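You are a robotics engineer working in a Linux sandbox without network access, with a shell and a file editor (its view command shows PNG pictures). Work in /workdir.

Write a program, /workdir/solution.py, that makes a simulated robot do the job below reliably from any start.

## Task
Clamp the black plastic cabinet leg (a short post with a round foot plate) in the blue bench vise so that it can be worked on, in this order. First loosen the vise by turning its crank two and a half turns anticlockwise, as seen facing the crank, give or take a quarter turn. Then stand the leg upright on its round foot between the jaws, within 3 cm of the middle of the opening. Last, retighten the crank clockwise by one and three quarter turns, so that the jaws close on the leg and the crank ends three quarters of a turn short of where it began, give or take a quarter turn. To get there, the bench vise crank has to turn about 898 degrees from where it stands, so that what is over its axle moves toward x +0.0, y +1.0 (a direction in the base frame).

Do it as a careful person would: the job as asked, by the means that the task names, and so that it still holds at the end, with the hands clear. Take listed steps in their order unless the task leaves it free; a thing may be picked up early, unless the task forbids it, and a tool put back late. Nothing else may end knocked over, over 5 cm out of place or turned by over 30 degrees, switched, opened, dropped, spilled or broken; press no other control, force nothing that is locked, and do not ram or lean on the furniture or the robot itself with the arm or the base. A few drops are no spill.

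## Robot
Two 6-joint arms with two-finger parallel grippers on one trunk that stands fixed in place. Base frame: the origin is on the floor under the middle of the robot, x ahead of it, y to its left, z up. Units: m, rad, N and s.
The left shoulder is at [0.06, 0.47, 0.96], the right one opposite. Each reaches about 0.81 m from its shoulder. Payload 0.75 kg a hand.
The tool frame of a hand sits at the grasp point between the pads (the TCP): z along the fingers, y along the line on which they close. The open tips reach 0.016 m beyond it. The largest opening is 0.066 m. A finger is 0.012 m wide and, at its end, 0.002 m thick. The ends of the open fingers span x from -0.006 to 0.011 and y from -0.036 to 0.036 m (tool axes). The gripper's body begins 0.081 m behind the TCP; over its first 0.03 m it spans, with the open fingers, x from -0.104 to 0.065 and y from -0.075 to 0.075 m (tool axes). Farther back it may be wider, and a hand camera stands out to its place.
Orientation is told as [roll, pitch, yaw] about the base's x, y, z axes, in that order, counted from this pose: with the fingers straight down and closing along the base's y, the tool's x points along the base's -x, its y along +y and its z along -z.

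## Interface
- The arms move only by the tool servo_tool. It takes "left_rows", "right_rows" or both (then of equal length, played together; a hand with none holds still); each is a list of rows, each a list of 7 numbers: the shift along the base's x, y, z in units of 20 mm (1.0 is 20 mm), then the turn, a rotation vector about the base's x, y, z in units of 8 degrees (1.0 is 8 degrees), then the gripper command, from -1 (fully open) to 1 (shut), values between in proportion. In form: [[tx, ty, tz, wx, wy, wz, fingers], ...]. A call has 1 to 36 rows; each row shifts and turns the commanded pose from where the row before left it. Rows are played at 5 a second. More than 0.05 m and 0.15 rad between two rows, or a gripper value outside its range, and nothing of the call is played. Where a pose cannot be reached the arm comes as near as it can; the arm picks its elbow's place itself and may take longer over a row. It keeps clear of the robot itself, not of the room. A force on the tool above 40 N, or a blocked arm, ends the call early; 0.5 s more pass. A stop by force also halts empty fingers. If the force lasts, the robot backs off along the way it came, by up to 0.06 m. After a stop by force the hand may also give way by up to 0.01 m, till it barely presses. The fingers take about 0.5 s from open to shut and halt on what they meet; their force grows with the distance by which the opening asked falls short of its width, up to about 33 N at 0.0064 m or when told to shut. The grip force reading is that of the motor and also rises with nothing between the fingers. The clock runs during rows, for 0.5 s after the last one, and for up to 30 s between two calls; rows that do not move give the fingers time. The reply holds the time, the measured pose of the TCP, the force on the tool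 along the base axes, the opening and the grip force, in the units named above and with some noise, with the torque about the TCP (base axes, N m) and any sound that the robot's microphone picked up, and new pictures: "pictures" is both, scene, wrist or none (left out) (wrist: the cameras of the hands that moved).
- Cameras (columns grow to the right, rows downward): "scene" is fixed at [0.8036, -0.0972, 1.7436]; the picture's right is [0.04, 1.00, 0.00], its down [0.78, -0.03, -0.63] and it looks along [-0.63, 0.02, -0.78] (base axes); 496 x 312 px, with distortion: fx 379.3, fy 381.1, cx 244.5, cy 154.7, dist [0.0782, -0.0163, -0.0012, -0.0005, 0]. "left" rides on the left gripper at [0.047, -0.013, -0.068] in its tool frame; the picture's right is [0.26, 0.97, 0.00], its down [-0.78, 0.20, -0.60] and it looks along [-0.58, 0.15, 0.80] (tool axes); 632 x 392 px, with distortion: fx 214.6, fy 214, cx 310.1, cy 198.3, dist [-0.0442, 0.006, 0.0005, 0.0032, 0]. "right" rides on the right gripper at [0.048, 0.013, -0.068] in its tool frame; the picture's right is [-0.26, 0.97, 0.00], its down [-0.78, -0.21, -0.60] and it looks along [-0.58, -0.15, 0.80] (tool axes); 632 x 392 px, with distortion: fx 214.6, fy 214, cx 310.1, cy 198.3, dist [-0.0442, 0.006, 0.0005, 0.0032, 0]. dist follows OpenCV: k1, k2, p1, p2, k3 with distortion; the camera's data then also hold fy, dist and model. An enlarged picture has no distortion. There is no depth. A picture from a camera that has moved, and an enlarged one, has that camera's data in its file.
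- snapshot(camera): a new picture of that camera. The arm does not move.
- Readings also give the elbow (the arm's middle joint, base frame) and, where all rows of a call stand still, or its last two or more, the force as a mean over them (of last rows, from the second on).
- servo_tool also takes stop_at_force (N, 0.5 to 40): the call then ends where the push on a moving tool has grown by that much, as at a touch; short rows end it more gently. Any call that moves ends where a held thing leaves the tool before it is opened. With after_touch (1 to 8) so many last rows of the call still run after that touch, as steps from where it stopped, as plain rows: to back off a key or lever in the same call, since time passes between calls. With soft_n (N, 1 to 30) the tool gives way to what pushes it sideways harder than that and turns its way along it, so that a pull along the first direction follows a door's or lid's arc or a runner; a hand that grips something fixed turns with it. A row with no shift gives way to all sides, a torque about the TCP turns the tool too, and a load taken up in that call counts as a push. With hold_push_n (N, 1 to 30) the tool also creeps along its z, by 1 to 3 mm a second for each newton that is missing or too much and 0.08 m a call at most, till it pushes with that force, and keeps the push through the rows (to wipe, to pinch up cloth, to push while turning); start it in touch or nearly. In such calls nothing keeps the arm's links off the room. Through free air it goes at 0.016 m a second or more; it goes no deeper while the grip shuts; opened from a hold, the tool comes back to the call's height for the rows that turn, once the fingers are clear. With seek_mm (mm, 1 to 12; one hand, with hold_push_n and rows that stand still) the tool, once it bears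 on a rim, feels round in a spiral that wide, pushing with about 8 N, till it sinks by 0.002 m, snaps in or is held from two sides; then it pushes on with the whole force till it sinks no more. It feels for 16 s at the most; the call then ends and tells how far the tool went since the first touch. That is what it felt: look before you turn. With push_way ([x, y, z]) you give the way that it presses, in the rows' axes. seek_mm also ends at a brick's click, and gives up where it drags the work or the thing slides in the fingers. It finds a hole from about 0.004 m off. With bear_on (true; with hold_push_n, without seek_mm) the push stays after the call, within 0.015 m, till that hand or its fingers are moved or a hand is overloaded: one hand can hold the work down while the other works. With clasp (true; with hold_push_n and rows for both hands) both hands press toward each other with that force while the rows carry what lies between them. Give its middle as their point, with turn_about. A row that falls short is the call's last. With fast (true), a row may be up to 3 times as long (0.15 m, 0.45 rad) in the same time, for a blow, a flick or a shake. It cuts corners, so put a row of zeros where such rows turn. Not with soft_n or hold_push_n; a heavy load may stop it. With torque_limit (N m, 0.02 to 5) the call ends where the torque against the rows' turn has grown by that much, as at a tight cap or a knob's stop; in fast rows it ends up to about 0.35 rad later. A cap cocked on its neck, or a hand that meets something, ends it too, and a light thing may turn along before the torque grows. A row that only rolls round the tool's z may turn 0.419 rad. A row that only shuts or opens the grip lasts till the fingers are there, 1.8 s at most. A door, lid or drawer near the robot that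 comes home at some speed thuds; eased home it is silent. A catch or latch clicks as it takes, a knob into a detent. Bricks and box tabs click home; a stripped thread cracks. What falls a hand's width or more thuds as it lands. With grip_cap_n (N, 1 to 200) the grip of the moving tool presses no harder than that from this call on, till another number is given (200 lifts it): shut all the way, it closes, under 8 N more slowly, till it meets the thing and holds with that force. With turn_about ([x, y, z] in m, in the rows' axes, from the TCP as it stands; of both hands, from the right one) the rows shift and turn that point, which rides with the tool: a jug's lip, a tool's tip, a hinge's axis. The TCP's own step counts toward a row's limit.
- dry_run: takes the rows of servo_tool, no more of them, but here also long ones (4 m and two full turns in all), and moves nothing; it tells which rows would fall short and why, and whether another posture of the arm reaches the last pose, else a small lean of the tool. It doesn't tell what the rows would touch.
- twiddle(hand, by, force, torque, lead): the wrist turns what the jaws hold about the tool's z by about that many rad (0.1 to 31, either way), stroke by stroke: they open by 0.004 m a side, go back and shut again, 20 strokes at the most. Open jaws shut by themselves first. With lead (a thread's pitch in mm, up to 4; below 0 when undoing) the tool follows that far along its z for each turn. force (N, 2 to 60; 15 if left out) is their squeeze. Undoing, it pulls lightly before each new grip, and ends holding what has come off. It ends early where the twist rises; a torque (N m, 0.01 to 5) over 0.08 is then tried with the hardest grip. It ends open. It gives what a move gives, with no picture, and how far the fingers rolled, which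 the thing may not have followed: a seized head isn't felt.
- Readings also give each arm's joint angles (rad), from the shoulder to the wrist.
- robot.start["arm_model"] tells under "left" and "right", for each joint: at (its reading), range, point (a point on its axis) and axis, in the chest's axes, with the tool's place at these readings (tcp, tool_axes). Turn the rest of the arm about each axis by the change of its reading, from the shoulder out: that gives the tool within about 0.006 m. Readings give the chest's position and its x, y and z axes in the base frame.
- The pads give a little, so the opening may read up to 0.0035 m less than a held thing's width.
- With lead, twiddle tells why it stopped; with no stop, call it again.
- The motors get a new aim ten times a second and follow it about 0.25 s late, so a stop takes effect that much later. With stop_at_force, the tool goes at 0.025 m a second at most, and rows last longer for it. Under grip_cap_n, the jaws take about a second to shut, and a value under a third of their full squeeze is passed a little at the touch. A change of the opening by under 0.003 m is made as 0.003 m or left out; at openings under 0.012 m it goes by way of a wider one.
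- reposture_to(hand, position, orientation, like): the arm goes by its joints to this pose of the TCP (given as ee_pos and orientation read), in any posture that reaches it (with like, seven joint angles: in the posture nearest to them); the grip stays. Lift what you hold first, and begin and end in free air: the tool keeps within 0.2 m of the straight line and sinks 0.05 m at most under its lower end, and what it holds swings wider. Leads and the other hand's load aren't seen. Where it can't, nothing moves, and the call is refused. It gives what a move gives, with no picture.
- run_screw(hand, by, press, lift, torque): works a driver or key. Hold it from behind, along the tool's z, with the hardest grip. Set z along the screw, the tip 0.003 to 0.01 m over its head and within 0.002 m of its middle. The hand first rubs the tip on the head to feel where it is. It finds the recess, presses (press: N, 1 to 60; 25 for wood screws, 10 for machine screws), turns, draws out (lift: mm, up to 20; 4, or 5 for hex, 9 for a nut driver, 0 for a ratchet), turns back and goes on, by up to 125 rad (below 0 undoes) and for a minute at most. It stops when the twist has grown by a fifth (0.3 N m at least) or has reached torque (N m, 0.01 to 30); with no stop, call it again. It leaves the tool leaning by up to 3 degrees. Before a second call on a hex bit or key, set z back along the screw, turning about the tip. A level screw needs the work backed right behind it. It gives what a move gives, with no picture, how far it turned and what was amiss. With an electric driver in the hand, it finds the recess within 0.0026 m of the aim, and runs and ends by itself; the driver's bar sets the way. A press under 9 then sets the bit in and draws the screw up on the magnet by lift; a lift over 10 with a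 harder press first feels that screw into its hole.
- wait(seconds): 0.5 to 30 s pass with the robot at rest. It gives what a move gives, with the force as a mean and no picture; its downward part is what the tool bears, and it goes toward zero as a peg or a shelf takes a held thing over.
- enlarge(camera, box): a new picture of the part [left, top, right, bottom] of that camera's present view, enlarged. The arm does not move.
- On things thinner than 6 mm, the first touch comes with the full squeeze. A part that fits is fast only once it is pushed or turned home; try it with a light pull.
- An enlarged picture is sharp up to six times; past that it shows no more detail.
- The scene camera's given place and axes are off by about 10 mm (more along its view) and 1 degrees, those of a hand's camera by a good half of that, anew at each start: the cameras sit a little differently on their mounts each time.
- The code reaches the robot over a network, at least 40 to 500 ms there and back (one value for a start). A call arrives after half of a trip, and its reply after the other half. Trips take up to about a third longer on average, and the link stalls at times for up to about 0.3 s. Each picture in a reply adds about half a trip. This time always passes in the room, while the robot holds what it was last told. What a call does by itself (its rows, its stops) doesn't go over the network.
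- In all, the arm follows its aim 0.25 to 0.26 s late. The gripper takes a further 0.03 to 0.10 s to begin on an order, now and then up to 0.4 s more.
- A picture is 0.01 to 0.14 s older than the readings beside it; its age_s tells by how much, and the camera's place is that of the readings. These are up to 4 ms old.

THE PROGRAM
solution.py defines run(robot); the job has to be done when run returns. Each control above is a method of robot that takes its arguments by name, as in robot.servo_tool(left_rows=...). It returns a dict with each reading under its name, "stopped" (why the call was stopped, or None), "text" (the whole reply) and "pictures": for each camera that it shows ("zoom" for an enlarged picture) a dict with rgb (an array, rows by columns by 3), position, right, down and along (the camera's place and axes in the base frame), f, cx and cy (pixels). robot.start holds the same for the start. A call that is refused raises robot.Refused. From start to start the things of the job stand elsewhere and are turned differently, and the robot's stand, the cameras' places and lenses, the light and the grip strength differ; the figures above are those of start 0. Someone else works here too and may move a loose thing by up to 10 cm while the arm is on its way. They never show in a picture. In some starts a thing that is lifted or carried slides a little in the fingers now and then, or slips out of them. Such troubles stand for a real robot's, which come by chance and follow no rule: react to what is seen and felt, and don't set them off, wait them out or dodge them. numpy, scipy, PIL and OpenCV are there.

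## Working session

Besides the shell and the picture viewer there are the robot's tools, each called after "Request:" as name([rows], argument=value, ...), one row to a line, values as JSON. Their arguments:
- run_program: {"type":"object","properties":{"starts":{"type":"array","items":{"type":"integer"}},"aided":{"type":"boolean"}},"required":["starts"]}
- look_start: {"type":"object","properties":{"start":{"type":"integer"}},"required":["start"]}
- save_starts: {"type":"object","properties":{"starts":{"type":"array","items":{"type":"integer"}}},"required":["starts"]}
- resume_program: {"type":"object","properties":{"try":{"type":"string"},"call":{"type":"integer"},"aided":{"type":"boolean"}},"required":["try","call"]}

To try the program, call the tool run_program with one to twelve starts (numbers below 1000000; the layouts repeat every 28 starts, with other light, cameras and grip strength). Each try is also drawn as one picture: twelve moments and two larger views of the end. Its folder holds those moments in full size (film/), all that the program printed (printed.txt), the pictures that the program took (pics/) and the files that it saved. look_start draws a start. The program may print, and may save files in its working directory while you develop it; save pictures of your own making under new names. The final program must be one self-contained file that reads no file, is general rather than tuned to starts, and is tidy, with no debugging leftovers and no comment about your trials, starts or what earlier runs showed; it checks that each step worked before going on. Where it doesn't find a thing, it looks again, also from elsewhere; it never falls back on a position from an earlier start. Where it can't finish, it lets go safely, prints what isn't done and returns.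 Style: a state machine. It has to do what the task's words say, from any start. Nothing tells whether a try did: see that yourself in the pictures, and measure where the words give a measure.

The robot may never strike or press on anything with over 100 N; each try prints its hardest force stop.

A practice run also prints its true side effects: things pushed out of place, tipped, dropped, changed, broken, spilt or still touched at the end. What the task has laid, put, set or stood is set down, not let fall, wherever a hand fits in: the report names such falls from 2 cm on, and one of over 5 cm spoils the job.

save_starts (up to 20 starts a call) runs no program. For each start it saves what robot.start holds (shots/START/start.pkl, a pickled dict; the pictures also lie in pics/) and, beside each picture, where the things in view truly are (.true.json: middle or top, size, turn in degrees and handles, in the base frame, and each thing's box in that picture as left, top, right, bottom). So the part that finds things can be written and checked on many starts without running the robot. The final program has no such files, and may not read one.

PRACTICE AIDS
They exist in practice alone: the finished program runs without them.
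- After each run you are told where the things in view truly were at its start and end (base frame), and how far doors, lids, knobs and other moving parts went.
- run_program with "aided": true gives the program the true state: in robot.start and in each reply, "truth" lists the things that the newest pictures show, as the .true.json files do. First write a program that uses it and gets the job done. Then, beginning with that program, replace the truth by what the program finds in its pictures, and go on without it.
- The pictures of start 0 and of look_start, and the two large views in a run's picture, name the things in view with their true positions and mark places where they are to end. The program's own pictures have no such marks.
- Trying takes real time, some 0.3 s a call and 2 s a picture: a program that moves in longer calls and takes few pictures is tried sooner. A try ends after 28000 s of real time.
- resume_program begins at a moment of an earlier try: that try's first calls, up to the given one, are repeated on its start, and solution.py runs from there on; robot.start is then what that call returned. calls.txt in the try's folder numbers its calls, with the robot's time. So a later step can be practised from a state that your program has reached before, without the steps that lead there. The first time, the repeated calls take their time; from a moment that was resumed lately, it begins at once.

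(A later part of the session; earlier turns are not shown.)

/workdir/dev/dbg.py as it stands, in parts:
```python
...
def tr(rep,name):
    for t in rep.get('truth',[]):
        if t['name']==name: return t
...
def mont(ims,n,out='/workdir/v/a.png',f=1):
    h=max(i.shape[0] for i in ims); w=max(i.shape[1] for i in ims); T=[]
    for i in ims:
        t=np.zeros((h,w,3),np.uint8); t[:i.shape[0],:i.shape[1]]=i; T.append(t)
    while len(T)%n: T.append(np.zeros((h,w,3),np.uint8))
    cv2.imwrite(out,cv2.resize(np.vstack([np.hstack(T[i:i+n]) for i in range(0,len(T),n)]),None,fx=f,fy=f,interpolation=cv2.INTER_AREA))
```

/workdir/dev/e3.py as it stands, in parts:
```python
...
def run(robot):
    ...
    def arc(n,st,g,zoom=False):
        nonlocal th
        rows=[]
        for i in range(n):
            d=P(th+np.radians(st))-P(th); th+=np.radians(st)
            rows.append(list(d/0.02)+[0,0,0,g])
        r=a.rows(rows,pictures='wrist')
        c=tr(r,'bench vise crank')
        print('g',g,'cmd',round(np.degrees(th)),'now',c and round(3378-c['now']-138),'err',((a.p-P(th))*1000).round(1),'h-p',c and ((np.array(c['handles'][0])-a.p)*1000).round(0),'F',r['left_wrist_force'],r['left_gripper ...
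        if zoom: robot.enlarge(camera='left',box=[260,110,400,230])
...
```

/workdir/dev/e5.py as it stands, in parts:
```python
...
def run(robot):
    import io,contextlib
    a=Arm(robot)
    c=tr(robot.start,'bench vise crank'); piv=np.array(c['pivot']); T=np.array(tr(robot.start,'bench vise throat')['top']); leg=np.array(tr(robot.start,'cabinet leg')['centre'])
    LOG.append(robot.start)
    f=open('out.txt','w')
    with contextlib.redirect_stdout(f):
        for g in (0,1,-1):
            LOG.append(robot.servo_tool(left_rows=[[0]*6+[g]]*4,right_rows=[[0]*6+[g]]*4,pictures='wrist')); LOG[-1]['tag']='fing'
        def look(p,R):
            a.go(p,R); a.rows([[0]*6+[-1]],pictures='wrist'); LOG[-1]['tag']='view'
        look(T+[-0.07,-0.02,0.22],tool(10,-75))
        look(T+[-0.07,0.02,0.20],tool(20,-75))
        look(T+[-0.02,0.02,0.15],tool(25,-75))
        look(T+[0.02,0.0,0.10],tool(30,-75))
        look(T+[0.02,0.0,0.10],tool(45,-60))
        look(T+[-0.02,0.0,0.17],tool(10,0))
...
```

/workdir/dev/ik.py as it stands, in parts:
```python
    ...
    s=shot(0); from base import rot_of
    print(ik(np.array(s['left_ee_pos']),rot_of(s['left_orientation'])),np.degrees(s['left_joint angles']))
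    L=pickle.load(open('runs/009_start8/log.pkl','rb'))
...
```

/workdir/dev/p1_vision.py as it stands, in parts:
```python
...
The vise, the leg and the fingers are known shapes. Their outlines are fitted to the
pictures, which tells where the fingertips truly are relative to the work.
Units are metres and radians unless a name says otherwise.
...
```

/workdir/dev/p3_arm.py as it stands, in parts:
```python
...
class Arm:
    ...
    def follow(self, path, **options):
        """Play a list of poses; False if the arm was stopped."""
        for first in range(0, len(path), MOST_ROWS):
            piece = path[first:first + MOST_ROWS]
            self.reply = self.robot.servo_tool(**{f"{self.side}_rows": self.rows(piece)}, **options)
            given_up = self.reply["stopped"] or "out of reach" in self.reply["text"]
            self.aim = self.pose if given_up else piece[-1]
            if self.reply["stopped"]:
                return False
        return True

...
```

Request:
run_program(starts=[6,26], aided=true)

```text
start 6: the program ran to its end; ended at 368 s after 303 calls; force stops 7, the hardest at 53 N; side effects: none; picture: runs/012_start6/film.png
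truly, at the start (base frame, m): bench vise crank middle [0.213, 0.222, 0.899], turned to 3378.0 degrees (shut 0.0, open 4200.0); cabinet leg middle [0.372, 0.054, 0.927], turned -15.0 degrees; bench vise throat top [0.38, 0.25, 0.94], turned -90.0 degrees; staple gun lever middle [0.392, -0.325, 1.006], turned to -0.0 degrees (shut 0.0, open 19.0); bench vise jaw middle [0.356, 0.25, 0.953], slid to 0.0563 (shut 0.0, open 0.07); staple gun middle [0.39, -0.34, 0.932], turned -98.0 degrees; brad nailer trigger middle [0.52, -0.678, 0.91], slid to -0.0 (shut 0.0, open 0.008); brad nailer middle [0.549, -0.692, 0.91], turned -90.0 degrees; stud finder switch middle [0.613, -0.365, 0.916], slid to 0.0 (shut 0.0, open 0.014); brad box middle [0.64, -0.54, 0.894], turned -100.0 degrees; stud finder middle [0.64, -0.37, 0.896], turned -100.0 degrees
truly, at the end (base frame, m): bench vise crank middle [0.209, 0.29, 0.918], turned to 3133.1 degrees (shut 0.0, open 4200.0); cabinet leg middle [0.406, 0.254, 0.988], turned -67.0 degrees; bench vise jaw middle [0.352, 0.25, 0.953], slid to 0.0522 (shut 0.0, open 0.07); staple gun lever middle [0.392, -0.325, 1.006], turned to -0.0 degrees (shut 0.0, open 19.0); staple gun middle [0.39, -0.34, 0.932], turned -98.0 degrees; brad nailer trigger middle [0.52, -0.678, 0.91], slid to -0.0 (shut 0.0, open 0.008); brad nailer middle [0.549, -0.692, 0.91], turned -90.0 degrees; stud finder switch middle [0.613, -0.365, 0.916], slid to 0.0 (shut 0.0, open 0.014); laser measure switch middle [0.563, -0.051, 0.912], slid to 0.0 (shut 0.0, open 0.014); pine door blank middle [0.77, 0.28, 0.907], turned -92.0 degrees; white door blank middle [0.77, 0.28, 0.889], turned -86.0 degrees; brad box middle [0.64, -0.54, 0.894], turned -100.0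 degrees; stud finder middle [0.64, -0.37, 0.896], turned -100.0 degrees; laser measure measure key middle [0.588, -0.075, 0.911], slid to -0.0 (shut 0.0, open 0.003)
truly, parts that move: bench vise crank turns from 0 (shut) to 4200 (open) degrees: 3378 at the start, 2475.6 to 3381.7 on the way, 3133.1 at the end; staple gun lever turns from 0 (shut) to 19 (open) degrees: -0 at the start, -0 to -0 on the way, -0 at the end; bench vise jaw slides from 0 (shut) to 70 (open) mm: 56.3 at the start, 41.3 to 56.4 on the way, 52.2 at the end; brad nailer trigger slides from 0 (shut) to 8 (open) mm: -0 at the start, -0 to -0 on the way, -0 at the end; stud finder switch slides from 0 (shut) to 14 (open) mm: 0 at the start, 0 to 0 on the way, 0 at the end; laser measure switch slides from 0 (shut) to 14 (open) mm: 0 at the start, 0 to 0 on the way, 0 at the end; laser measure measure key slides from 0 (shut) to 3 (open) mm: -0 at the start, -0 to -0 on the way, -0 at the end; line laser switch slides from 0 (shut) to 14 (open) mm: -0 at the start, -0 to -0 on the way, -0 at the end
Done: the leg is clamped upright in the vise.

start 26: the program ran to its end; ended at 265 s after 144 calls; force stops 1, the hardest at 40 N; side effects: none; picture: runs/012_start26/film.png
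truly, at the start (base frame, m): bench vise crank middle [0.363, 0.172, 0.899], turned to 3378.0 degrees (shut 0.0, open 4200.0); cabinet leg middle [0.548, -0.058, 0.927], turned 14.0 degrees; bench vise throat top [0.53, 0.2, 0.94], turned -90.0 degrees; staple gun lever middle [0.542, -0.375, 1.006], turned to -0.0 degrees (shut 0.0, open 19.0); bench vise jaw middle [0.506, 0.2, 0.953], slid to 0.0563 (shut 0.0, open 0.07); staple gun middle [0.54, -0.39, 0.932], turned -98.0 degrees
truly, at the end (base frame, m): bench vise crank middle [0.348, 0.225, 0.964], turned to 2484.0 degrees (shut 0.0, open 4200.0); cabinet leg middle [0.552, 0.034, 0.901], turned 2.0 degrees; bench vise throat top [0.53, 0.2, 0.94], turned -90.0 degrees; bench vise jaw middle [0.491, 0.2, 0.953], slid to 0.0414 (shut 0.0, open 0.07); staple gun lever middle [0.542, -0.375, 1.006], turned to -0.0 degrees (shut 0.0, open 19.0); staple gun middle [0.54, -0.39, 0.932], turned -98.0 degrees; hinge borer quill middle [0.78, 0.63, 1.105], slid to -0.0 (shut 0.0, open 0.06); hinge borer bit middle [0.78, 0.63, 1.012], turned to 0.0 degrees (shut 0.0, open 360.0)
truly, parts that move: bench vise crank turns from 0 (shut) to 4200 (open) degrees: 3378 at the start, 2484 to 3378 on the way, 2484 at the end; staple gun lever turns from 0 (shut) to 19 (open) degrees: -0 at the start, -0 to -0 on the way, -0 at the end; bench vise jaw slides from 0 (shut) to 70 (open) mm: 56.3 at the start, 41.4 to 56.3 on the way, 41.4 at the end; hinge borer feed lever turns from 0 (shut) to 60 (open) degrees: -0 at the start, -0 to -0 on the way, -0 at the end; hinge borer switch slides from 0 (shut) to 14 (open) mm: -0 at the start, -0 to -0 on the way, -0 at the end; line laser switch slides from 0 (shut)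 to 14 (open) mm: -0 at the start, -0 to -0 on the way, -0 at the end; laser measure switch slides from 0 (shut) to 14 (open) mm: 0 at the start, 0 to 0 on the way, 0 at the end; laser measure measure key slides from 0 (shut) to 3 (open) mm: -0 at the start, -0 to -0 on the way, -0 at the end
Not finished: the leg is nowhere to be seen.
```

```bash
cd /workdir; for d in $(ls -d runs/* | tail -2); do echo $d; cat $d/out.txt | cut -c1-170; done
```

```text
runs/012_start26
[0] STATE calibrate
[0] STATE find_vise
[5]  vise [-0.4 -3.7  4.7] [ 2.3  0.6 -0.1] yaw -1.10 gap 43.21 ang 0 sup 0.80 239
[5] STATE read_crank
[8]  vise [-5.7 -8.8  0.5] [ 3.6 -0.6  0.7] yaw -1.10 gap 42.84 ang 0 sup 0.81 129
[8] crank -136 0.42 0.23
[8]  vise [-5.8 -9.4  0.1] [ 3.5 -0.5  0.6] yaw -1.10 gap 42.56 ang -137 sup 0.75 216
[8] STATE loosen
[9] crank way -0.00 35.00 0.85
[15]    grip est -137 true -138 h-p [0. 3. 8.] lag [-2.  3.  3.] F [-5.  0. 11.] w 20.40
[16] !! ['stopped in row 9 (left hand): the force on the tool passed its limit at 40 N (the readings are from after the stop); the commanded pose is now the measured one'
[18] STATE read_crank
[21]  vise [-6.  -9.8  0.4] [ 3.4 -0.7  0.5] yaw -1.10 gap 43.00 ang -89 sup 0.85 131
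[21] crank -96 0.38 0.22
[21]  vise [ -6.1 -10.6   0.3] [ 3.4 -0.6  0.3] yaw -1.10 gap 43.06 ang -96 sup 0.74 249
[21] STATE loosen
[22] crank way -0.00 35.00 0.85
[28]    grip est -96 true -97 h-p [ 0.  5. 16.] lag [-1.  2. -6.] F [-2.  1.  6.] w 18.10
[29]    side est -52 true -53 h-p [1. 5. 9.] lag [  1. -11. -15.] F [ 17. -31.  -5.] w 20.00
[32]    fork est 48 true 44 h-p [ 3. -3. 26.] lag [-1. -4. -9.] F [  6. -15.   1.] w 31.10
[35]    grip est 48 true 47 h-p [ 7.  5. 16.] lag [ -3.   0. -16.] F [  6.  -3. -12.] w 18.10
[36]    side est 125 true 127 h-p [ 5.  4. 35.] lag [ -8.  15. -12.] F [-21.  22.   7.] w 15.20
[39]    fork est 222 true 223 h-p [4. 8. 0.] lag [  1.  10. -14.] F [-2. 16. -3.] w 31.40
[42]    grip est 222 true 224 h-p [-3.  4. 16.] lag [ 1.  1. -4.] F [0. 2. 6.] w 18.50
[43]    side est 307 true 306 h-p [-1.  4.  7.] lag [  2. -12. -14.] F [ 17. -31.  -6.] w 20.00
[46]    fork est 408 true 404 h-p [ 2. -2. 25.] lag [-0. -4. -9.] F [  6. -16.   2.] w 31.40
[49]    grip est 408 true 407 h-p [ 5.  5. 15.] lag [ -1.   0. -15.] F [  3.  -2. -10.] w 18.50
[50]    side est 486 true 488 h-p [ 5.  4. 34.] lag [ -7.  14. -12.] F [-21.  23.   6.] w 15.20
[53]    fork est 582 true 583 h-p [4. 9. 0.] lag [  0.  10. -14.] F [-1. 16. -4.] w 31.80
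[56]    grip est 582 true 584 h-p [-2.  3. 17.] lag [-0.  0. -3.] F [-1. -5.  8.] w 18.50
[57]    side est 668 true 667 h-p [-0.  4.  8.] lag [  2. -11. -14.] F [ 15. -29.  -5.] w 20.00
[60]    fork est 759 true 756 h-p [ 3. -1. 21.] lag [-1. -5. -8.] F [  5. -17.   2.] w 31.40
[62] STATE read_crank
[65]  vise [ -6.6 -10.6   0.1] [ 3.4 -0.7  0.6] yaw -1.10 gap 57.10 ang 759 sup 0.81 127
[65] crank 36 0.56 0.25
[65]  vise [ -6.9 -11.2  -0.3] [ 3.4 -0.6  0.4] yaw -1.10 gap 57.17 ang 756 sup 0.83 239
[65] STATE find_leg
[69]  leg scan [-3.2 -5.1  4.3] e [ 3.  -0.2  0.6] lean [0. 0.] sup 0.98 63 ([0.548, -0.058, 0.927], 0)
[69] STATE pick_leg
[71] grasp 50 -48 -91
[73]  leg near [-0.7 -1.7  6.7] e [2.5 0.3 0.4] lean [0. 0.] sup 0.79 96 ([0.548, -0.058, 0.927], 0)
[76]  leg near [-1.7 -0.8  7.6] e [2.3 0.4 0.4] lean [0. 0.] sup 0.75 115 ([0.548, -0.058, 0.927], 0)
[79]  leg near [-2.3 -0.5  8.1] e [2.4 0.5 0.3] lean [0. 0.] sup 0.88 155 ([0.548, -0.058, 0.927], 0)
[82]  leg held [-2.2  0.5  7.8] e [ 3.4 -0.6  0.4] lean [ 0.9 -0.9] sup 0.90 115 ([0.548, -0.058, 0.945], 0)
[82] STATE place_leg
[86]  vise [ 0.4 -3.6  6. ] [ 1.2  1.4 -2. ] yaw -1.10 gap 57.97 ang 756 sup 0.70 164
[86]  leg held [ 1.1 25.   6.7] e [ 1.2  1.4 -2. ] lean [-7.8  0.8] sup 0.34 121 ([0.544, 0.214, 1.052], 28)
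[86] foot [-9.7 30.4 63.4] [-1.4  2.9] true [-6.5 14.  64.5] tilt 28 w 36.3 F [-24.   4.  -9.]
[91]  vise [ 0.6 -1.8  6.3] [ 1.5  1.5 -1.8] yaw -1.10 gap 58.15 ang 756 sup 0.79 146
[91]  leg held [ 0.7 10.5  7.1] e [ 1.5  1.5 -1.8] lean [0.3 1.4] sup 0.27 124 ([0.551, 0.212, 1.051], 26)
[91] foot [-0.2 27.6 62.4] [ 0.3 -0. ] true [ 0.5 12.  63.5] tilt 26 w 36.3 F [21. -4.  3.]
[97]  vise [0.6 0.2 6.2] [ 1.9  1.4 -1.8] yaw -1.10 gap 58.06 ang 756 sup 0.77 158
[97]  leg held [-0.3 15.7  6.7] e [ 1.9  1.4 -1.8] lean [0.2 0.3] sup 0.27 118 ([0.551, 0.209, 1.048], 27)
[97] foot [-0.4 23.2 59.4] [ 0.3 -0.6] true [ 0.5  9.  60.5] tilt 27 w 36.3 F [-5.  1. -3.]
[103]  vise [ 1.3 -0.3  5.8] [ 1.7  1.5 -1.8] yaw -1.10 gap 58.16 ang 756 sup 0.79 234
[103]  leg held [ 0.3 16.7  6. ] e [ 1.7  1.5 -1.8] lean [-0.1  3.6] sup 0.22 120 ([0.551, 0.2, 1.025], 27)
[103] foot [-0.6 14.7 36.5] [-0.2  0.1] true [ 0.5  0.  37.5] tilt 27 w 36.3 F [-16.   4.  -5.]
[109]  vise [2.  0.9 6.2] [ 1.9  1.4 -1.8] yaw -1.10 gap 57.96 ang 756 sup 0.72 302
[109]  leg held [ 1.1 16.4  6.1] e [ 1.9  1.4 -1.8] lean [0.4 2. ] sup 0.26 119 ([0.552, 0.193, 1.007], 27)
[109] foot [ 0.6  6.2 18.1] [ 0.2 -0.2] true [ 1.5 -7.  19.5] tilt 27 w 35.9 F [-7.  1. -4.]
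[115]  vise [2.2 0.9 6.1] [ 1.6  1.4 -1.9] yaw -1.10 gap 57.80 ang 756 sup 0.67 354
[115]  leg held [ 1.3 11.1  6.5] e [ 1.6  1.4 -1.9] lean [-0.4 -0.5] sup 0.27 122 ([0.551, 0.19, 0.994], 27)
[115] foot [-1.   2.7  4.7] [-0.5  0.2] true [  0.5 -10.    6.5] tilt 27 w 35.9 F [-8.  2.  1.]
[120] down [2.5 1.3 4.4] [-0.6 -0.8] true [  2.5 -12.    6.5] tilt 27 w 35.9 F [ 9.  0. 18.]
[121] !! ["left hand out of reach, approached as far as the arm can: row 1 (row 1: the arm can't take that pose from this posture; short by 0.0 m and 0.07 rad)"]
[122] STATE check_leg
[125]  vise [-1.1 -2.6  4. ] [ 2.3  1.  -0.5] yaw -1.10 gap 57.87 ang 756 sup 0.85 317
[125]  leg check [-10.6 167.5  90.4] e [ 2.3  1.  -0.5] lean [-0.4 -3.2] sup 0.24 71 ([0.552, 0.034, 0.901], 94)
[128]  vise [-1.8 -3.4  5. ] [ 2.4  0.9 -0.4] yaw -1.10 gap 57.55 ang 756 sup 0.87 278
[128]  leg check [ -2.  170.1  91.5] e [ 2.4  0.9 -0.4] lean [-0.4  0.4] sup 0.10 73 ([0.552, 0.034, 0.901], 94)
[131]  vise [-2.4 -5.   3.3] [ 2.7  0.6 -0. ] yaw -1.10 gap 57.77 ang 756 sup 0.82 259
[131]  leg check [ -1.  162.4  90.2] e [ 2.7  0.6 -0. ] lean [-0.3  0.9] sup 0.14 70 ([0.552, 0.034, 0.901], 94)
[131] STATE read_crank
[134]  vise [ -6.3 -10.6   0.1] [ 3.3 -0.8  0.3] yaw -1.10 gap 57.45 ang 756 sup 0.79 129
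[134] crank 36 0.57 0.23
[134]  vise [ -6.7 -11.5  -0.2] [ 3.3 -0.8  0.1] yaw -1.10 gap 57.39 ang 756 sup 0.85 240
[134] STATE find_leg
[138]  leg scan None ([0.552, 0.034, 0.901], 94)
[141]  leg scan None ([0.552, 0.034, 0.901], 94)
[144]  leg scan None ([0.552, 0.034, 0.901], 94)
runs/012_start6
[0] STATE calibrate
[0] STATE find_vise
[5]  vise [ 3.4 -0.8 -1.1] [-1.8  1.1  0.1] yaw 2.34 gap 43.05 ang 0 sup 0.74 242
[5] STATE read_crank
[8]  vise [-0.6  3.1  2. ] [0.5 2.  1.1] yaw 2.34 gap 42.67 ang 0 sup 0.87 141
[8] crank -140 0.33 0.22
[11]  vise [-4.3  4.7  0.8] [0.9 2.1 1.3] yaw 2.34 gap 42.22 ang 0 sup 0.83 162
[11] crank -140 0.62 0.45
[11]  vise [-4.6  3.9  0.3] [0.9 2.2 1.2] yaw 2.34 gap 42.21 ang -139 sup 0.74 255
[11] STATE loosen
[19] crank way 0.00 42.00 0.85
[25]    grip est -139 true -142 h-p [-7. 11.  4.] lag [-2. -1.  2.] F [ 0. -1.  3.] w 20.70
[26]    side est -48 true -43 h-p [-6. 11.  4.] lag [ 1. -8. -1.] F [  5. -23.  -4.] w 20.40
[29]    fork est 50 true 51 h-p [4. 5. 5.] lag [-0. -2.  3.] F [ -2. -13.   3.] w 31.80
[32]    grip est 50 true 53 h-p [ 7. 11. -3.] lag [-1. -1. -2.] F [ 11.  -7. -11.] w 21.30
[33]    side est 137 true 133 h-p [ 5. 11. 15.] lag [-7.  3.  0.] F [-22.  13.   8.] w 18.90
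[36]    fork est 224 true 219 h-p [ -1.  16. -12.] lag [-1.  8. -5.] F [ 1. 14. -5.] w 31.50
[39]    grip est 224 true 219 h-p [-6. 11.  2.] lag [-2. -0.  3.] F [-2.  0.  7.] w 21.30
[40]    side est 311 true 316 h-p [-6. 11.  4.] lag [ 1. -8. -2.] F [  4. -25.  -4.] w 20.40
[43]    fork est 410 true 412 h-p [4. 5. 5.] lag [ 0. -2.  4.] F [ -1. -14.   2.] w 31.80
[46]    grip est 410 true 413 h-p [ 7. 11. -3.] lag [-1. -1. -0.] F [ 6. -4. -8.] w 21.90
[47]    side est 495 true 491 h-p [ 4. 12. 17.] lag [-6.  5.  1.] F [-22.  16.   6.] w 18.60
[50]    fork est 584 true 580 h-p [ -2.  16. -10.] lag [ 0.  7. -5.] F [ 1. 12. -5.] w 31.20
[53]    grip est 584 true 580 h-p [-8. 11.  2.] lag [-1. -0.  3.] F [-5. -1.  8.] w 21.30
[54]    side est 672 true 676 h-p [-6. 11.  4.] lag [ 2. -8. -2.] F [  6. -25.  -3.] w 20.40
[57]    fork est 759 true 761 h-p [4. 5. 3.] lag [-1. -3.  4.] F [ -2. -14.   2.] w 31.80
[59] STATE read_crank
[62]  vise [-1.5  5.1  0.9] [0.8 2.1 1.4] yaw 2.34 gap 56.92 ang 759 sup 0.83 127
[62] crank 44 0.55 0.29
[62]  vise [-1.3  4.1  0.4] [0.8 2.2 1.1] yaw 2.34 gap 56.59 ang 763 sup 0.83 236
[62] STATE find_leg
[66]  leg scan [-0.4  1.2  1.2] e [0.6 2.4 1.2] lean [0. 0.] sup 0.90 51 ([0.372, 0.054, 0.927], 0)
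[66] STATE pick_leg
[68] grasp 20 -53 -88
[70]  leg near [-0.5 -3.9  0.2] e [0.1 2.2 1.2] lean [0. 0.] sup 0.89 75 ([0.372, 0.054, 0.927], 0)
[75]  leg near [-1.4 -6.3  0.4] e [-0.3  1.9  1.2] lean [0. 0.] sup 0.88 104 ([0.372, 0.054, 0.927], 0)
[80]  leg near [-2.3 -6.6  0.3] e [-0.3  1.9  1.2] lean [0. 0.] sup 0.80 143 ([0.372, 0.054, 0.927], 0)
[83]  leg held [-2.7 -5.6 -0.2] e [0.8 2.2 1.1] lean [1.3 1.4] sup 0.73 107 ([0.372, 0.053, 0.94], 1)
[83] STATE place_leg
[87]  vise [-0.3  0.9 -1.8] [-1.3  1.8  0.3] yaw 2.34 gap 57.04 ang 763 sup 0.70 228
[87]  leg held [-0.3 -2.1 -2. ] e [-1.3  1.8  0.3] lean [-2.   1.7] sup 0.81 109 ([0.403, 0.292, 1.061], 3)
[87] foot [ 2.2 38.4 73.4] [-2.   1.7] true [ 2.5 42.  73.5] tilt 3 w 38.4 F [14. -6.  4.]
[90]  vise [ 0.4 -1.1 -1.6] [-1.8  1.7  0.5] yaw 2.34 gap 57.48 ang 763 sup 0.73 249
[90]  leg held [-0.2 -3.1 -1.5] e [-1.8  1.7  0.5] lean [-0.  -0.3] sup 0.68 106 ([0.399, 0.283, 1.049], 1)
[90] foot [-0.7 32.2 61.6] [-0.  -0.3] true [-1.5 33.  61.5] tilt 1 w 38.4 F [12. -4.  3.]
[94]  vise [ 0.5 -1.5 -1.5] [-2.   1.6  0.6] yaw 2.34 gap 57.63 ang 763 sup 0.72 265
[94]  leg held [-0.3 -2.5 -1.3] e [-2.   1.6  0.6] lean [-0.1 -0.2] sup 0.74 108 ([0.4, 0.275, 1.043], 0)
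[94] foot [-0.3 25.  55.7] [-0.1 -0.2] true [-0.5 25.  55.5] tilt 0 w 38.4 F [-8.  2. -3.]
[98]  vise [ 1.1 -1.4 -2. ] [-1.8  1.2  0.6] yaw 2.34 gap 58.00 ang 763 sup 0.77 294
[98]  leg held [ 0.2 -2.5 -1.8] e [-1.8  1.2  0.6] lean [ 0.2 -0.2] sup 0.77 107 ([0.4, 0.264, 1.023], 0)
[98] foot [-0.6 14.2 35.7] [ 0.2 -0.2] true [-0.5 14.  35.5] tilt 0 w 38.4 F [ 1. -1.  4.]
[104]  vise [ 0.5 -1.7 -2.2] [-2.   1.3  0.7] yaw 2.34 gap 58.06 ang 763 sup 0.70 333
[104]  leg held [-0.3 -2.5 -2.2] e [-2.   1.3  0.7] lean [-0.   0.2] sup 0.76 108 ([0.402, 0.258, 1.005], 0)
[104] foot [ 0.8  8.3 17.5] [-0.   0.2] true [ 1.5  8.  17.5] tilt 0 w 38.4 F [-7.  2. -6.]
[108]  vise [ 0.2 -2.  -1.9] [-2.   1.2  0.7] yaw 2.34 gap 58.02 ang 763 sup 0.66 357
[108]  leg held [-0.6 -3.5 -2.1] e [-2.   1.2  0.7] lean [-0.2 -0. ] sup 0.69 108 ([0.401, 0.253, 0.991], 0)
[108] foot [-0.2  2.5  3.4] [-0.2 -0. ] true [0.5 3.  3.5] tilt 0 w 38.4 F [-0.  0.  5.]
[109] down [0.7 3.2 0.2] [ 0.1 -0.3] true [0.5 3.  0.5] tilt 0 w 38.4 F [2. 0. 9.]
[111] STATE check_leg
[114]  vise [ 1.1 -2.5 -1.8] [-2.2  1.6  0.4] yaw 2.34 gap 57.93 ang 763 sup 0.73 330
[114]  leg check [ 1.1 -3.6 -1.5] e [-2.2  1.6  0.4] lean [-0.3  0.1] sup 0.74 80 ([0.401, 0.253, 0.987], 0)
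[114] STATE read_crank
[117]  vise [-1.6  3.   0.6] [0.6 2.1 1. ] yaw 2.34 gap 57.48 ang 763 sup 0.75 136
[117] crank 44 0.51 0.31
[117]  vise [-1.4  3.8  0.6] [0.7 2.  1.2] yaw 2.34 gap 56.79 ang 763 sup 0.79 245
[117] STATE tighten
[124] crank way 0.00 35.00 0.85
[130]    fork est 674 true 679 h-p [-3. 17. 18.] lag [-2.  6.  1.] F [-1. 15.  0.] w 31.20
[133]    grip est 674 true 679 h-p [-2. 10. 10.] lag [-1.  2. -7.] F [ -0. -10.   0.] w 18.90
[134] !! ['stopped in row 11 (left hand): the force on the tool passed its limit at 41 N (the readings are from after the stop); the commanded pose is now the measured on
[136] STATE read_crank
[139]  vise [-1.7  4.5  0.9] [0.7 2.1 1.2] yaw 2.34 gap 54.27 ang 627 sup 0.78 132
[139] crank -116 0.42 0.22
[139]  vise [-1.8  4.1  1.3] [0.8 2.1 1. ] yaw 2.34 gap 54.40 ang 605 sup 0.77 239
[139] STATE tighten
[144] crank way 0.00 42.00 0.85
[150]    grip est 605 true 606 h-p [-3. 11. -2.] lag [ 0. -5.  1.] F [ 5. -5.  1.] w 21.90
[151]    side est 587 true 583 h-p [-3. 11.  4.] lag [-8. -7.  7.] F [-12.  -4.  12.] w 21.30
[154] !! ["stopped in row 7 (left hand): the force on the tool passed its limit at 48 N (the readings are from after the stop) (hand on the robot's body); the commanded p
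[156] STATE read_crank
[159]  vise [-1.6  5.4  1.1] [0.9 2.1 1.4] yaw 2.34 gap 53.16 ang 535 sup 0.74 128
[159] crank -172 0.20 0.19
[162]  vise [-4.5  4.7 -0.2] [0.9 2.3 1.2] yaw 2.34 gap 53.07 ang 535 sup 0.74 162
[162] crank -164 0.42 0.37
[165]  vise [2.  6.6 0.9] [0.7 2.2 1.1] yaw 2.34 gap 53.10 ang 535 sup 0.77 110
[165] crank -164 0.62 0.58
[165]  vise [2.  6.5 1.6] [0.9 2.1 1. ] yaw 2.34 gap 53.55 ang 557 sup 0.61 186
[165] STATE tighten
[172] crank way 0.00 35.00 0.85
[178]    fork est 491 true 484 h-p [-2.  6. -1.] lag [-1. -3.  1.] F [  3. -14.  -9.] w 31.50
[181]    grip est 491 true 484 h-p [-7. 11. 13.] lag [-2. -1.  4.] F [-8. -0.  8.] w 18.60
[182] !! ['stopped in row 8 (left hand): the force on the tool passed its limit at 40 N (the readings are from after the stop); the commanded pose is now the measured one
[184] STATE read_crank
[187]  vise [-0.5  5.7  1.3] [0.8 2.  1.3] yaw 2.34 gap 51.48 ang 445 sup 0.74 131
[187] crank 72 0.42 0.25
[187]  vise [-0.3  5.2  1.3] [0.7 2.  1.3] yaw 2.34 gap 50.89 ang 430 sup 0.72 241
[187] STATE tighten
[198] crank way 0.01 42.00 0.86
[204]    grip est 430 true 428 h-p [-7. 11. 12.] lag [-1. -6. -0.] F [  5. -10.  -0.] w 17.70
[205]    side est 403 true 407 h-p [-6. 10.  8.] lag [ -0.   3. -10.] F [ 14.   3. -25.] w 19.20
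[208]    fork est 315 true 323 h-p [-6. 18. 25.] lag [-1.  7. -3.] F [ 0. 17.  1.] w 31.80
[211]    grip est 315 true 322 h-p [-4. 10. 15.] lag [ -0.   2. -10.] F [ 3. -5. -3.] w 17.70
[212] !! ['stopped in row 7 (left hand): the force on the tool passed its limit at 46 N (the readings are from after the stop); the commanded pose is now the measured one
[214] STATE read_crank
[217]  vise [-1.5  4.6  1.1] [0.8 2.1 1.3] yaw 2.34 gap 48.63 ang 268 sup 0.76 132
[217] crank -52 0.50 0.25
[217]  vise [-1.7  4.4  1. ] [0.7 2.1 1.3] yaw 2.34 gap 49.19 ang 308 sup 0.77 247
[217] STATE tighten
[221] crank way 0.00 35.00 0.85
[227]    grip est 308 true 310 h-p [-3. 11. -3.] lag [ 0. -3.  4.] F [3. 2. 0.] w 21.60
[228] !! ['stopped in row 10 (left hand): the force on the tool passed its limit at 40 N (the readings are from after the stop); the commanded pose is now the measured on
[230] STATE read_crank
[233]  vise [-1.2  4.9  0.6] [0.8 2.2 1.3] yaw 2.34 gap 48.55 ang 264 sup 0.74 131
[233] crank -84 0.37 0.25
[236]  vise [-4.3  5.5  0.4] [1.  2.1 1.4] yaw 2.34 gap 48.30 ang 264 sup 0.72 163
[236] crank -88 0.72 0.41
[236]  vise [-4.5  5.   0.4] [1.  2.1 1.3] yaw 2.34 gap 48.57 ang 273 sup 0.71 270
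[236] STATE tighten
[243] crank way 0.00 35.00 0.85
[249]    grip est 273 true 278 h-p [-1. 11.  3.] lag [ 0. -4.  3.] F [ 4. -5. -0.] w 20.10
[250]    side est 242 true 236 h-p [ 0. 10. 14.] lag [ -7. -19.  13.] F [ -3. -30.   7.] w 18.60
[253]    grip est 242 true 234 h-p [ 0. 11. -5.] lag [-0.  1. -5.] F [ 4. -5. -8.] w 22.80
[254]    side est 224 true 219 h-p [ 0. 11.  0.] lag [-7. -4.  8.] F [-13.   0.  15.] w 21.60
[257] !! ["stopped in row 6 (left hand): the force on the tool passed its limit at 53 N (the readings are from after the stop) (hand on the robot's body); the commanded p
[259] STATE read_crank
[262]  vise [-1.4  5.4  1.3] [0.9 2.1 1.4] yaw 2.34 gap 46.92 ang 175 sup 0.73 130
[262] crank -164 0.21 0.21
[265]  vise [-4.6  4.9 -0.7] [0.9 2.3 1.3] yaw 2.34 gap 46.80 ang 175 sup 0.72 163
[265] crank -164 0.45 0.39
[268]  vise [2.5 5.3 0. ] [0.8 2.4 0.9] yaw 2.34 gap 46.86 ang 175 sup 0.73 110
[268] crank -164 0.64 0.51
[268]  vise [ 2.8  5.5 -0.1] [0.8 2.4 1. ] yaw 2.34 gap 47.03 ang 196 sup 0.56 183
[268] STATE tighten
[278] crank way 0.01 35.00 0.86
[284]    fork est 137 true 131 h-p [-4.  7. -2.] lag [-0. -7. -2.] F [  3. -16.  -8.] w 31.50
[289]    snug est 137 true 109 h-p [-8. 11. 14.] lag [-0. -4. -2.] F [  3. -11. -15.] w 17.70
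[290]    snug est 137 true 103 h-p [-8. 10. 14.] lag [-0. -4. -4.] F [  6. -14. -21.] w 17.40
[291]    snug est 137 true 96 h-p [-8. 10. 15.] lag [ 0. -4. -5.] F [ 11. -19. -28.] w 17.70
[292] !! ['stopped in row 2 (left hand): the force on the tool passed its limit at 41 N (the readings are from after the stop); the commanded pose is now the measured one
[292]    snug est 137 true 93 h-p [-8. 10. 14.] lag [0. 0. 0.] F [ 4. -1. -2.] w 18.00
[294] STATE read_crank
[297]  vise [-1.   4.9  0.5] [0.7 2.2 1.3] yaw 2.34 gap 45.47 ang 101 sup 0.76 133
[297] crank -8 0.30 0.28
[300]  vise [-4.3  5.1  0.4] [0.9 2.1 1.3] yaw 2.34 gap 45.45 ang 101 sup 0.76 162
[300] crank 108 0.60 0.45
[300]  vise [-4.8  5.   0.3] [0.9 2.2 1.4] yaw 2.34 gap 46.02 ang 107 sup 0.72 247
[300] STATE check_leg
[303]  vise [ 1.1 -1.1 -1.3] [-1.9  1.6  0.4] yaw 2.34 gap 46.66 ang 107 sup 0.67 281
[303]  leg check [ 1.2 -2.9 -2.1] e [-1.9  1.6  0.4] lean [0.2 0.3] sup 0.77 65 ([0.406, 0.254, 0.988], 0)
```

```bash
cd /workdir; python - <<'EOF'
import sys; sys.path.insert(0,'dev')
from dbg import *
L=pickle.load(open('runs/012_start26/log.pkl','rb'))
for k in range(79,88):
    r=L[k]; l=tr(r,'cabinet leg'); print(k,r['call'],r.get('clock'),r.get('left_ee_pos'),r.get('left_orientation'),r.get('left_gripper_width'),l and (l['centre'],l['tilt']),len(r['args'].get('left_rows',[])), r['text'][:60] if r['call']!='servo_tool' else [x for x in r['text'].split('\n') if 'sound' in x or 'heard' in x])
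print([ (k,[x for x in r['text'].split('\n') if 'sound' in x or 'hear' in x or 'thud' in x]) for k,r in enumerate(L) if 'thud' in r.get('text','')])
ks=[73,79,82,86,103,125,138,141]
ims=[cv2.putText(L[k]['pictures']['left']['rgb'][...,::-1].copy(),str(k),(5,20),0,0.6,(0,255,0),1) for k in ks]
mont(ims,3,f=0.75)
EOF
```

```text
79 servo_tool 150.4 [0.5466, -0.0595, 0.9726] [-0.035, -0.904, -0.815] 0.0659 ([0.548, -0.058, 0.927], 0) 2 []
80 servo_tool 152.3 [0.547, -0.0599, 0.9729] [-0.031, -0.908, -0.817] 0.0363 ([0.549, -0.058, 0.928], 0) 3 []
81 servo_tool 153.8 [0.5463, -0.0599, 0.9905] [-0.038, -0.9, -0.811] 0.0363 ([0.548, -0.058, 0.945], 0) 3 []
82 servo_tool 155.1 [0.5463, -0.06, 0.9904] [-0.038, -0.9, -0.811] 0.0363 ([0.548, -0.058, 0.945], 0) 2 []
83 dry_run None None None None ([0.548, -0.058, 0.945], 0) 1 every row is in reach
84 servo_tool 158.2 [0.5235, -0.0346, 1.0576] [-0.035, -0.853, -0.808] 0.0363 ([0.525, -0.03, 1.013], 3) 8 []
85 servo_tool 162.1 [0.545, 0.2275, 1.0942] [-0.037, -0.911, -1.56] 0.0363 ([0.543, 0.214, 1.052], 28) 14 []
86 servo_tool 163.4 [0.5455, 0.2275, 1.0946] [-0.035, -0.911, -1.567] 0.0363 ([0.544, 0.214, 1.052], 28) 2 []
87 servo_tool 165.9 [0.5555, 0.2261, 1.084] [0.009, -0.883, -1.56] 0.0363 ([0.555, 0.214, 1.041], 26) 4 []
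[]
```

View /workdir/v/a.png

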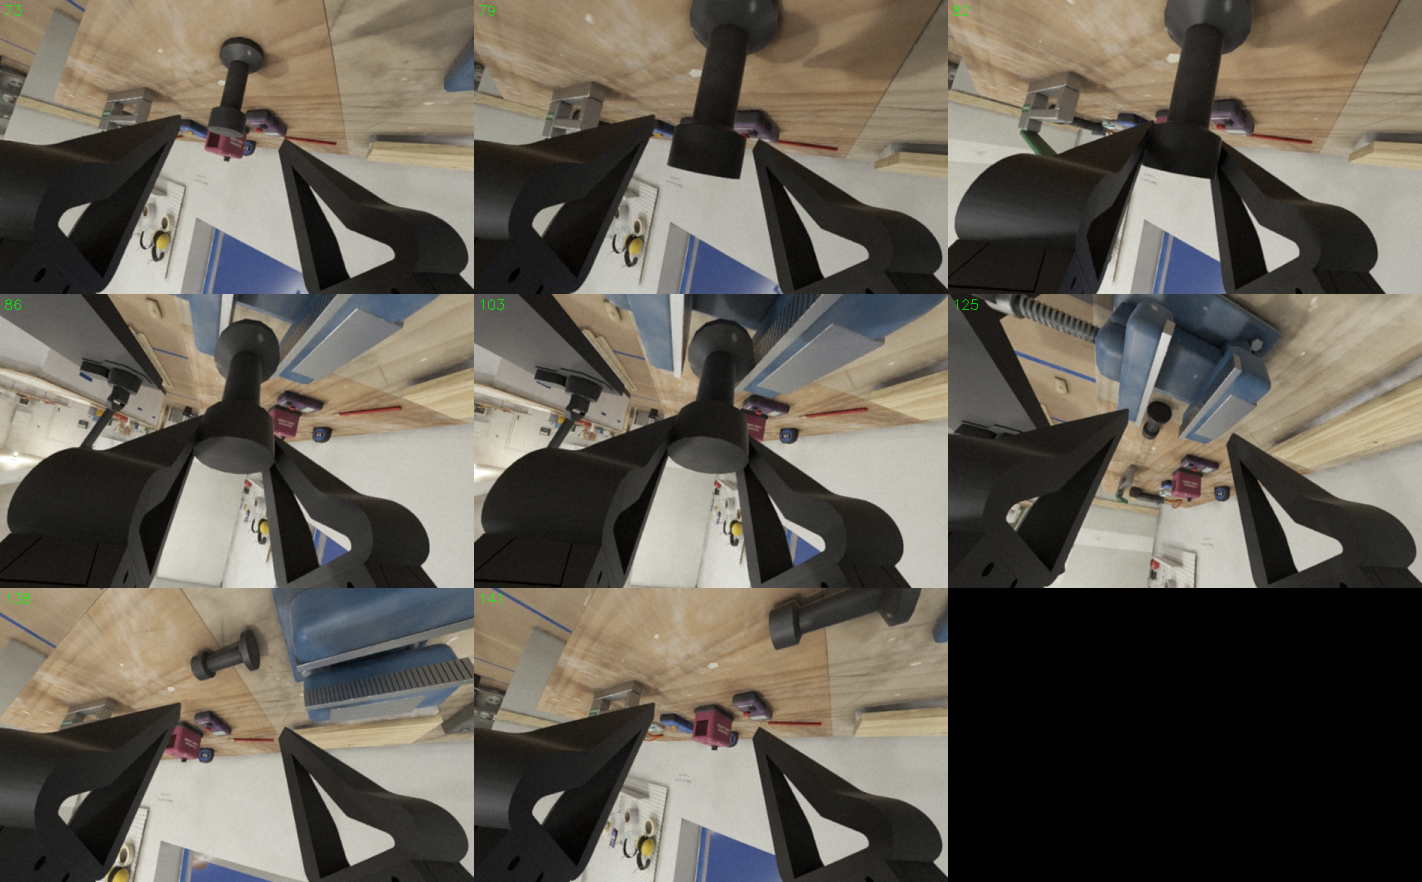

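```bash
cd /workdir; python - <<'EOF'
import sys; sys.path.insert(0,'dev')
from dbg import *
L=pickle.load(open('runs/012_start26/log.pkl','rb'))
aim=np.array(L[0]['left_ee_pos'])
for k,r in enumerate(L):
    if r['call']!='servo_tool': continue
    aim=aim+np.array(r['args']['left_rows'])[:,:3].sum(0)*0.02
    if r['stopped']: aim=np.array(r['left_ee_pos'])
    if k in (3,4,7,16,17,18,19,20,21) or 66<k<92: print(k,aim.round(3),((r['left_ee_pos']-aim)*1000).round(1),np.degrees(r['left_joint angles']).round(1),r['left_wrist_force'],[x for x in r['text'].split('\n') if not x.split(':')[0] in ('clock',) and not x.startswith(('left_','right_','chest','left joints'))])
EOF
```

```text
4 [0.504 0.262 1.149] [-2.6  1.4 -2. ] [ 16.5  20.1   0.   48.9  21.5  97.2 -52. ] [-22.5, 5.2, -15.2] []
7 [0.303 0.201 1.075] [ 1.4 -0.7 -6.1] [ 54.3  -5.    0.   95.3 -12.1  81.5  54. ] [8.2, -8.7, 2.1] []
16 [0.314 0.116 0.917] [0. 0. 0.] [ 67.3  11.3   0.  110.8 -41.2  48.3  91.1] [-1.0, -0.3, 9.8] ['stops so far: 1, the hardest at 40 N', 'stopped in row 9 (left hand): the force on the tool passed its limit at 40 N (the readings are from after the stop); the commanded pose is now the measured one']
17 [0.314 0.116 0.917] [-0.3  0.9 -5. ] [ 67.3  12.    0.  110.8 -41.2  48.2  91.6] [-0.6, 2.5, 3.9] ['stops so far: 1, the hardest at 40 N']
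18 [0.314 0.116 1.07 ] [  0.6  -0.7 -24.6] [ 67.3   4.8   0.   93.  -31.4  70.7  73. ] [1.2, -0.8, -9.4] ['stops so far: 1, the hardest at 40 N']
20 [0.298 0.196 1.07 ] [  2.8  -5.  -14. ] [ 55.9  -3.2   0.   95.7 -12.4  80.7  56.1] [8.0, -14.3, 3.9] ['stops so far: 1, the hardest at 40 N']
21 [0.298 0.196 1.07 ] [  2.7  -4.7 -14. ] [ 55.8  -3.2   0.   95.7 -12.3  80.7  56. ] [8.2, -12.8, 3.6] ['stops so far: 1, the hardest at 40 N']
68 [0.455 0.022 1.094] [ -0.5   1.3 -10.6] [48.7 26.9  0.  53.9 -0.4 65.3  0.5] [-17.1, 17.9, -11.8] ['stops so far: 1, the hardest at 40 N']
69 [0.455 0.022 1.094] [ -0.3   1.2 -10.4] [48.6 26.9  0.  53.8 -0.4 65.3  0.5] [-15.3, 17.2, -9.0] ['stops so far: 1, the hardest at 40 N']
72 [0.489 0.003 1.036] [  1.8  -2.7 -24.5] [46.6 27.4  0.  73.7  5.2 29.5 -3.9] [11.7, -13.7, 2.8] ['stops so far: 1, the hardest at 40 N']
73 [0.489 0.003 1.036] [  1.8  -2.8 -25.4] [46.6 27.4  0.  73.9  5.3 29.3 -3.9] [11.5, -12.9, 2.8] ['stops so far: 1, the hardest at 40 N']
74 [ 0.522 -0.03   1.024] [ -0.2   1.2 -13.2] [46.6 35.5  0.  62.1  4.2 29.4 -3.1] [-17.8, 17.7, -3.5] ['stops so far: 1, the hardest at 40 N']
75 [ 0.524 -0.034  1.012] [  0.2   1.9 -12.9] [46.6 37.2  0.  60.7  4.4 29.8 -3.8] [-17.7, 19.0, -2.8] ['stops so far: 1, the hardest at 40 N']
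76 [ 0.524 -0.034  1.012] [  0.2   1.8 -12.7] [46.6 37.3  0.  60.7  4.4 29.8 -3.8] [-14.9, 16.9, -3.8] ['stops so far: 1, the hardest at 40 N']
77 [ 0.546 -0.061  0.985] [  1.6   2.6 -14.4] [46.7 48.   0.  46.4  3.5 33.9 -2.9] [-21.4, 23.7, -3.3] ['stops so far: 1, the hardest at 40 N']
78 [ 0.545 -0.061  0.987] [  2.    2.2 -14.1] [46.9 48.   0.  45.9  3.3 34.3 -2.6] [-21.6, 23.6, -4.6] ['stops so far: 1, the hardest at 40 N']
79 [ 0.545 -0.061  0.987] [  1.9   1.9 -13.9] [46.9 48.   0.  45.9  3.2 34.3 -2.6] [-18.8, 20.5, -3.0] ['stops so far: 1, the hardest at 40 N']
80 [ 0.545 -0.061  0.987] [  2.3   1.5 -13.6] [46.9 48.1  0.  45.8  3.1 34.2 -2.5] [-4.9, 6.8, 1.3] ['stops so far: 1, the hardest at 40 N']
81 [ 0.545 -0.061  1.007] [  1.6   1.5 -16. ] [46.9 48.   0.  42.4  3.  38.  -2.2] [-16.0, 17.2, -2.6] ['stops so far: 1, the hardest at 40 N']
82 [ 0.545 -0.061  1.007] [  1.6   1.4 -16.1] [46.9 48.   0.  42.4  3.  38.  -2.2] [-10.6, 12.0, -2.1] ['stops so far: 1, the hardest at 40 N']
84 [ 0.518 -0.032  1.105] [  5.8  -2.8 -47.3] [47.  39.5  0.  43.7  2.1 47.9 -1. ] [1.6, -0.2, -9.0] ['stops so far: 1, the hardest at 40 N']
85 [0.544 0.227 1.105] [  0.7   0.3 -10.7] [  9.8  29.4   0.   56.   51.7  86.8 -80. ] [-23.3, 2.7, -9.9] ['stops so far: 1, the hardest at 40 N']
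86 [0.544 0.227 1.105] [  1.2   0.3 -10.3] [  9.8  29.7   0.   55.3  51.7  87.2 -80. ] [-24.3, 3.5, -8.6] ['stops so far: 1, the hardest at 40 N']
87 [0.55  0.225 1.104] [  5.7   1.5 -19.5] [ 10.3  29.8   0.   56.3  49.6  83.6 -80. ] [13.7, -0.7, 3.4] ['stops so far: 1, the hardest at 40 N']
88 [0.545 0.223 1.113] [  8.    0.9 -29.3] [ 10.6  29.3   0.   57.2  49.4  83.  -80.2] [27.9, -3.6, 4.7] ['stops so far: 1, the hardest at 40 N']
89 [0.543 0.224 1.123] [  7.9  -0.3 -30.3] [ 10.7  28.3   0.   57.2  49.4  83.  -80.1] [21.0, -3.4, 1.8] ['stops so far: 1, the hardest at 40 N']
90 [0.543 0.225 1.124] [  7.9  -1.3 -29.9] [ 10.7  28.2   0.   57.3  49.4  82.8 -80.2] [22.9, -3.7, 3.5] ['stops so far: 1, the hardest at 40 N']
91 [0.543 0.225 1.124] [  7.8  -1.3 -29.6] [ 10.7  28.1   0.   57.3  49.4  82.8 -80.2] [20.8, -3.7, 3.1] ['stops so far: 1, the hardest at 40 N']
```

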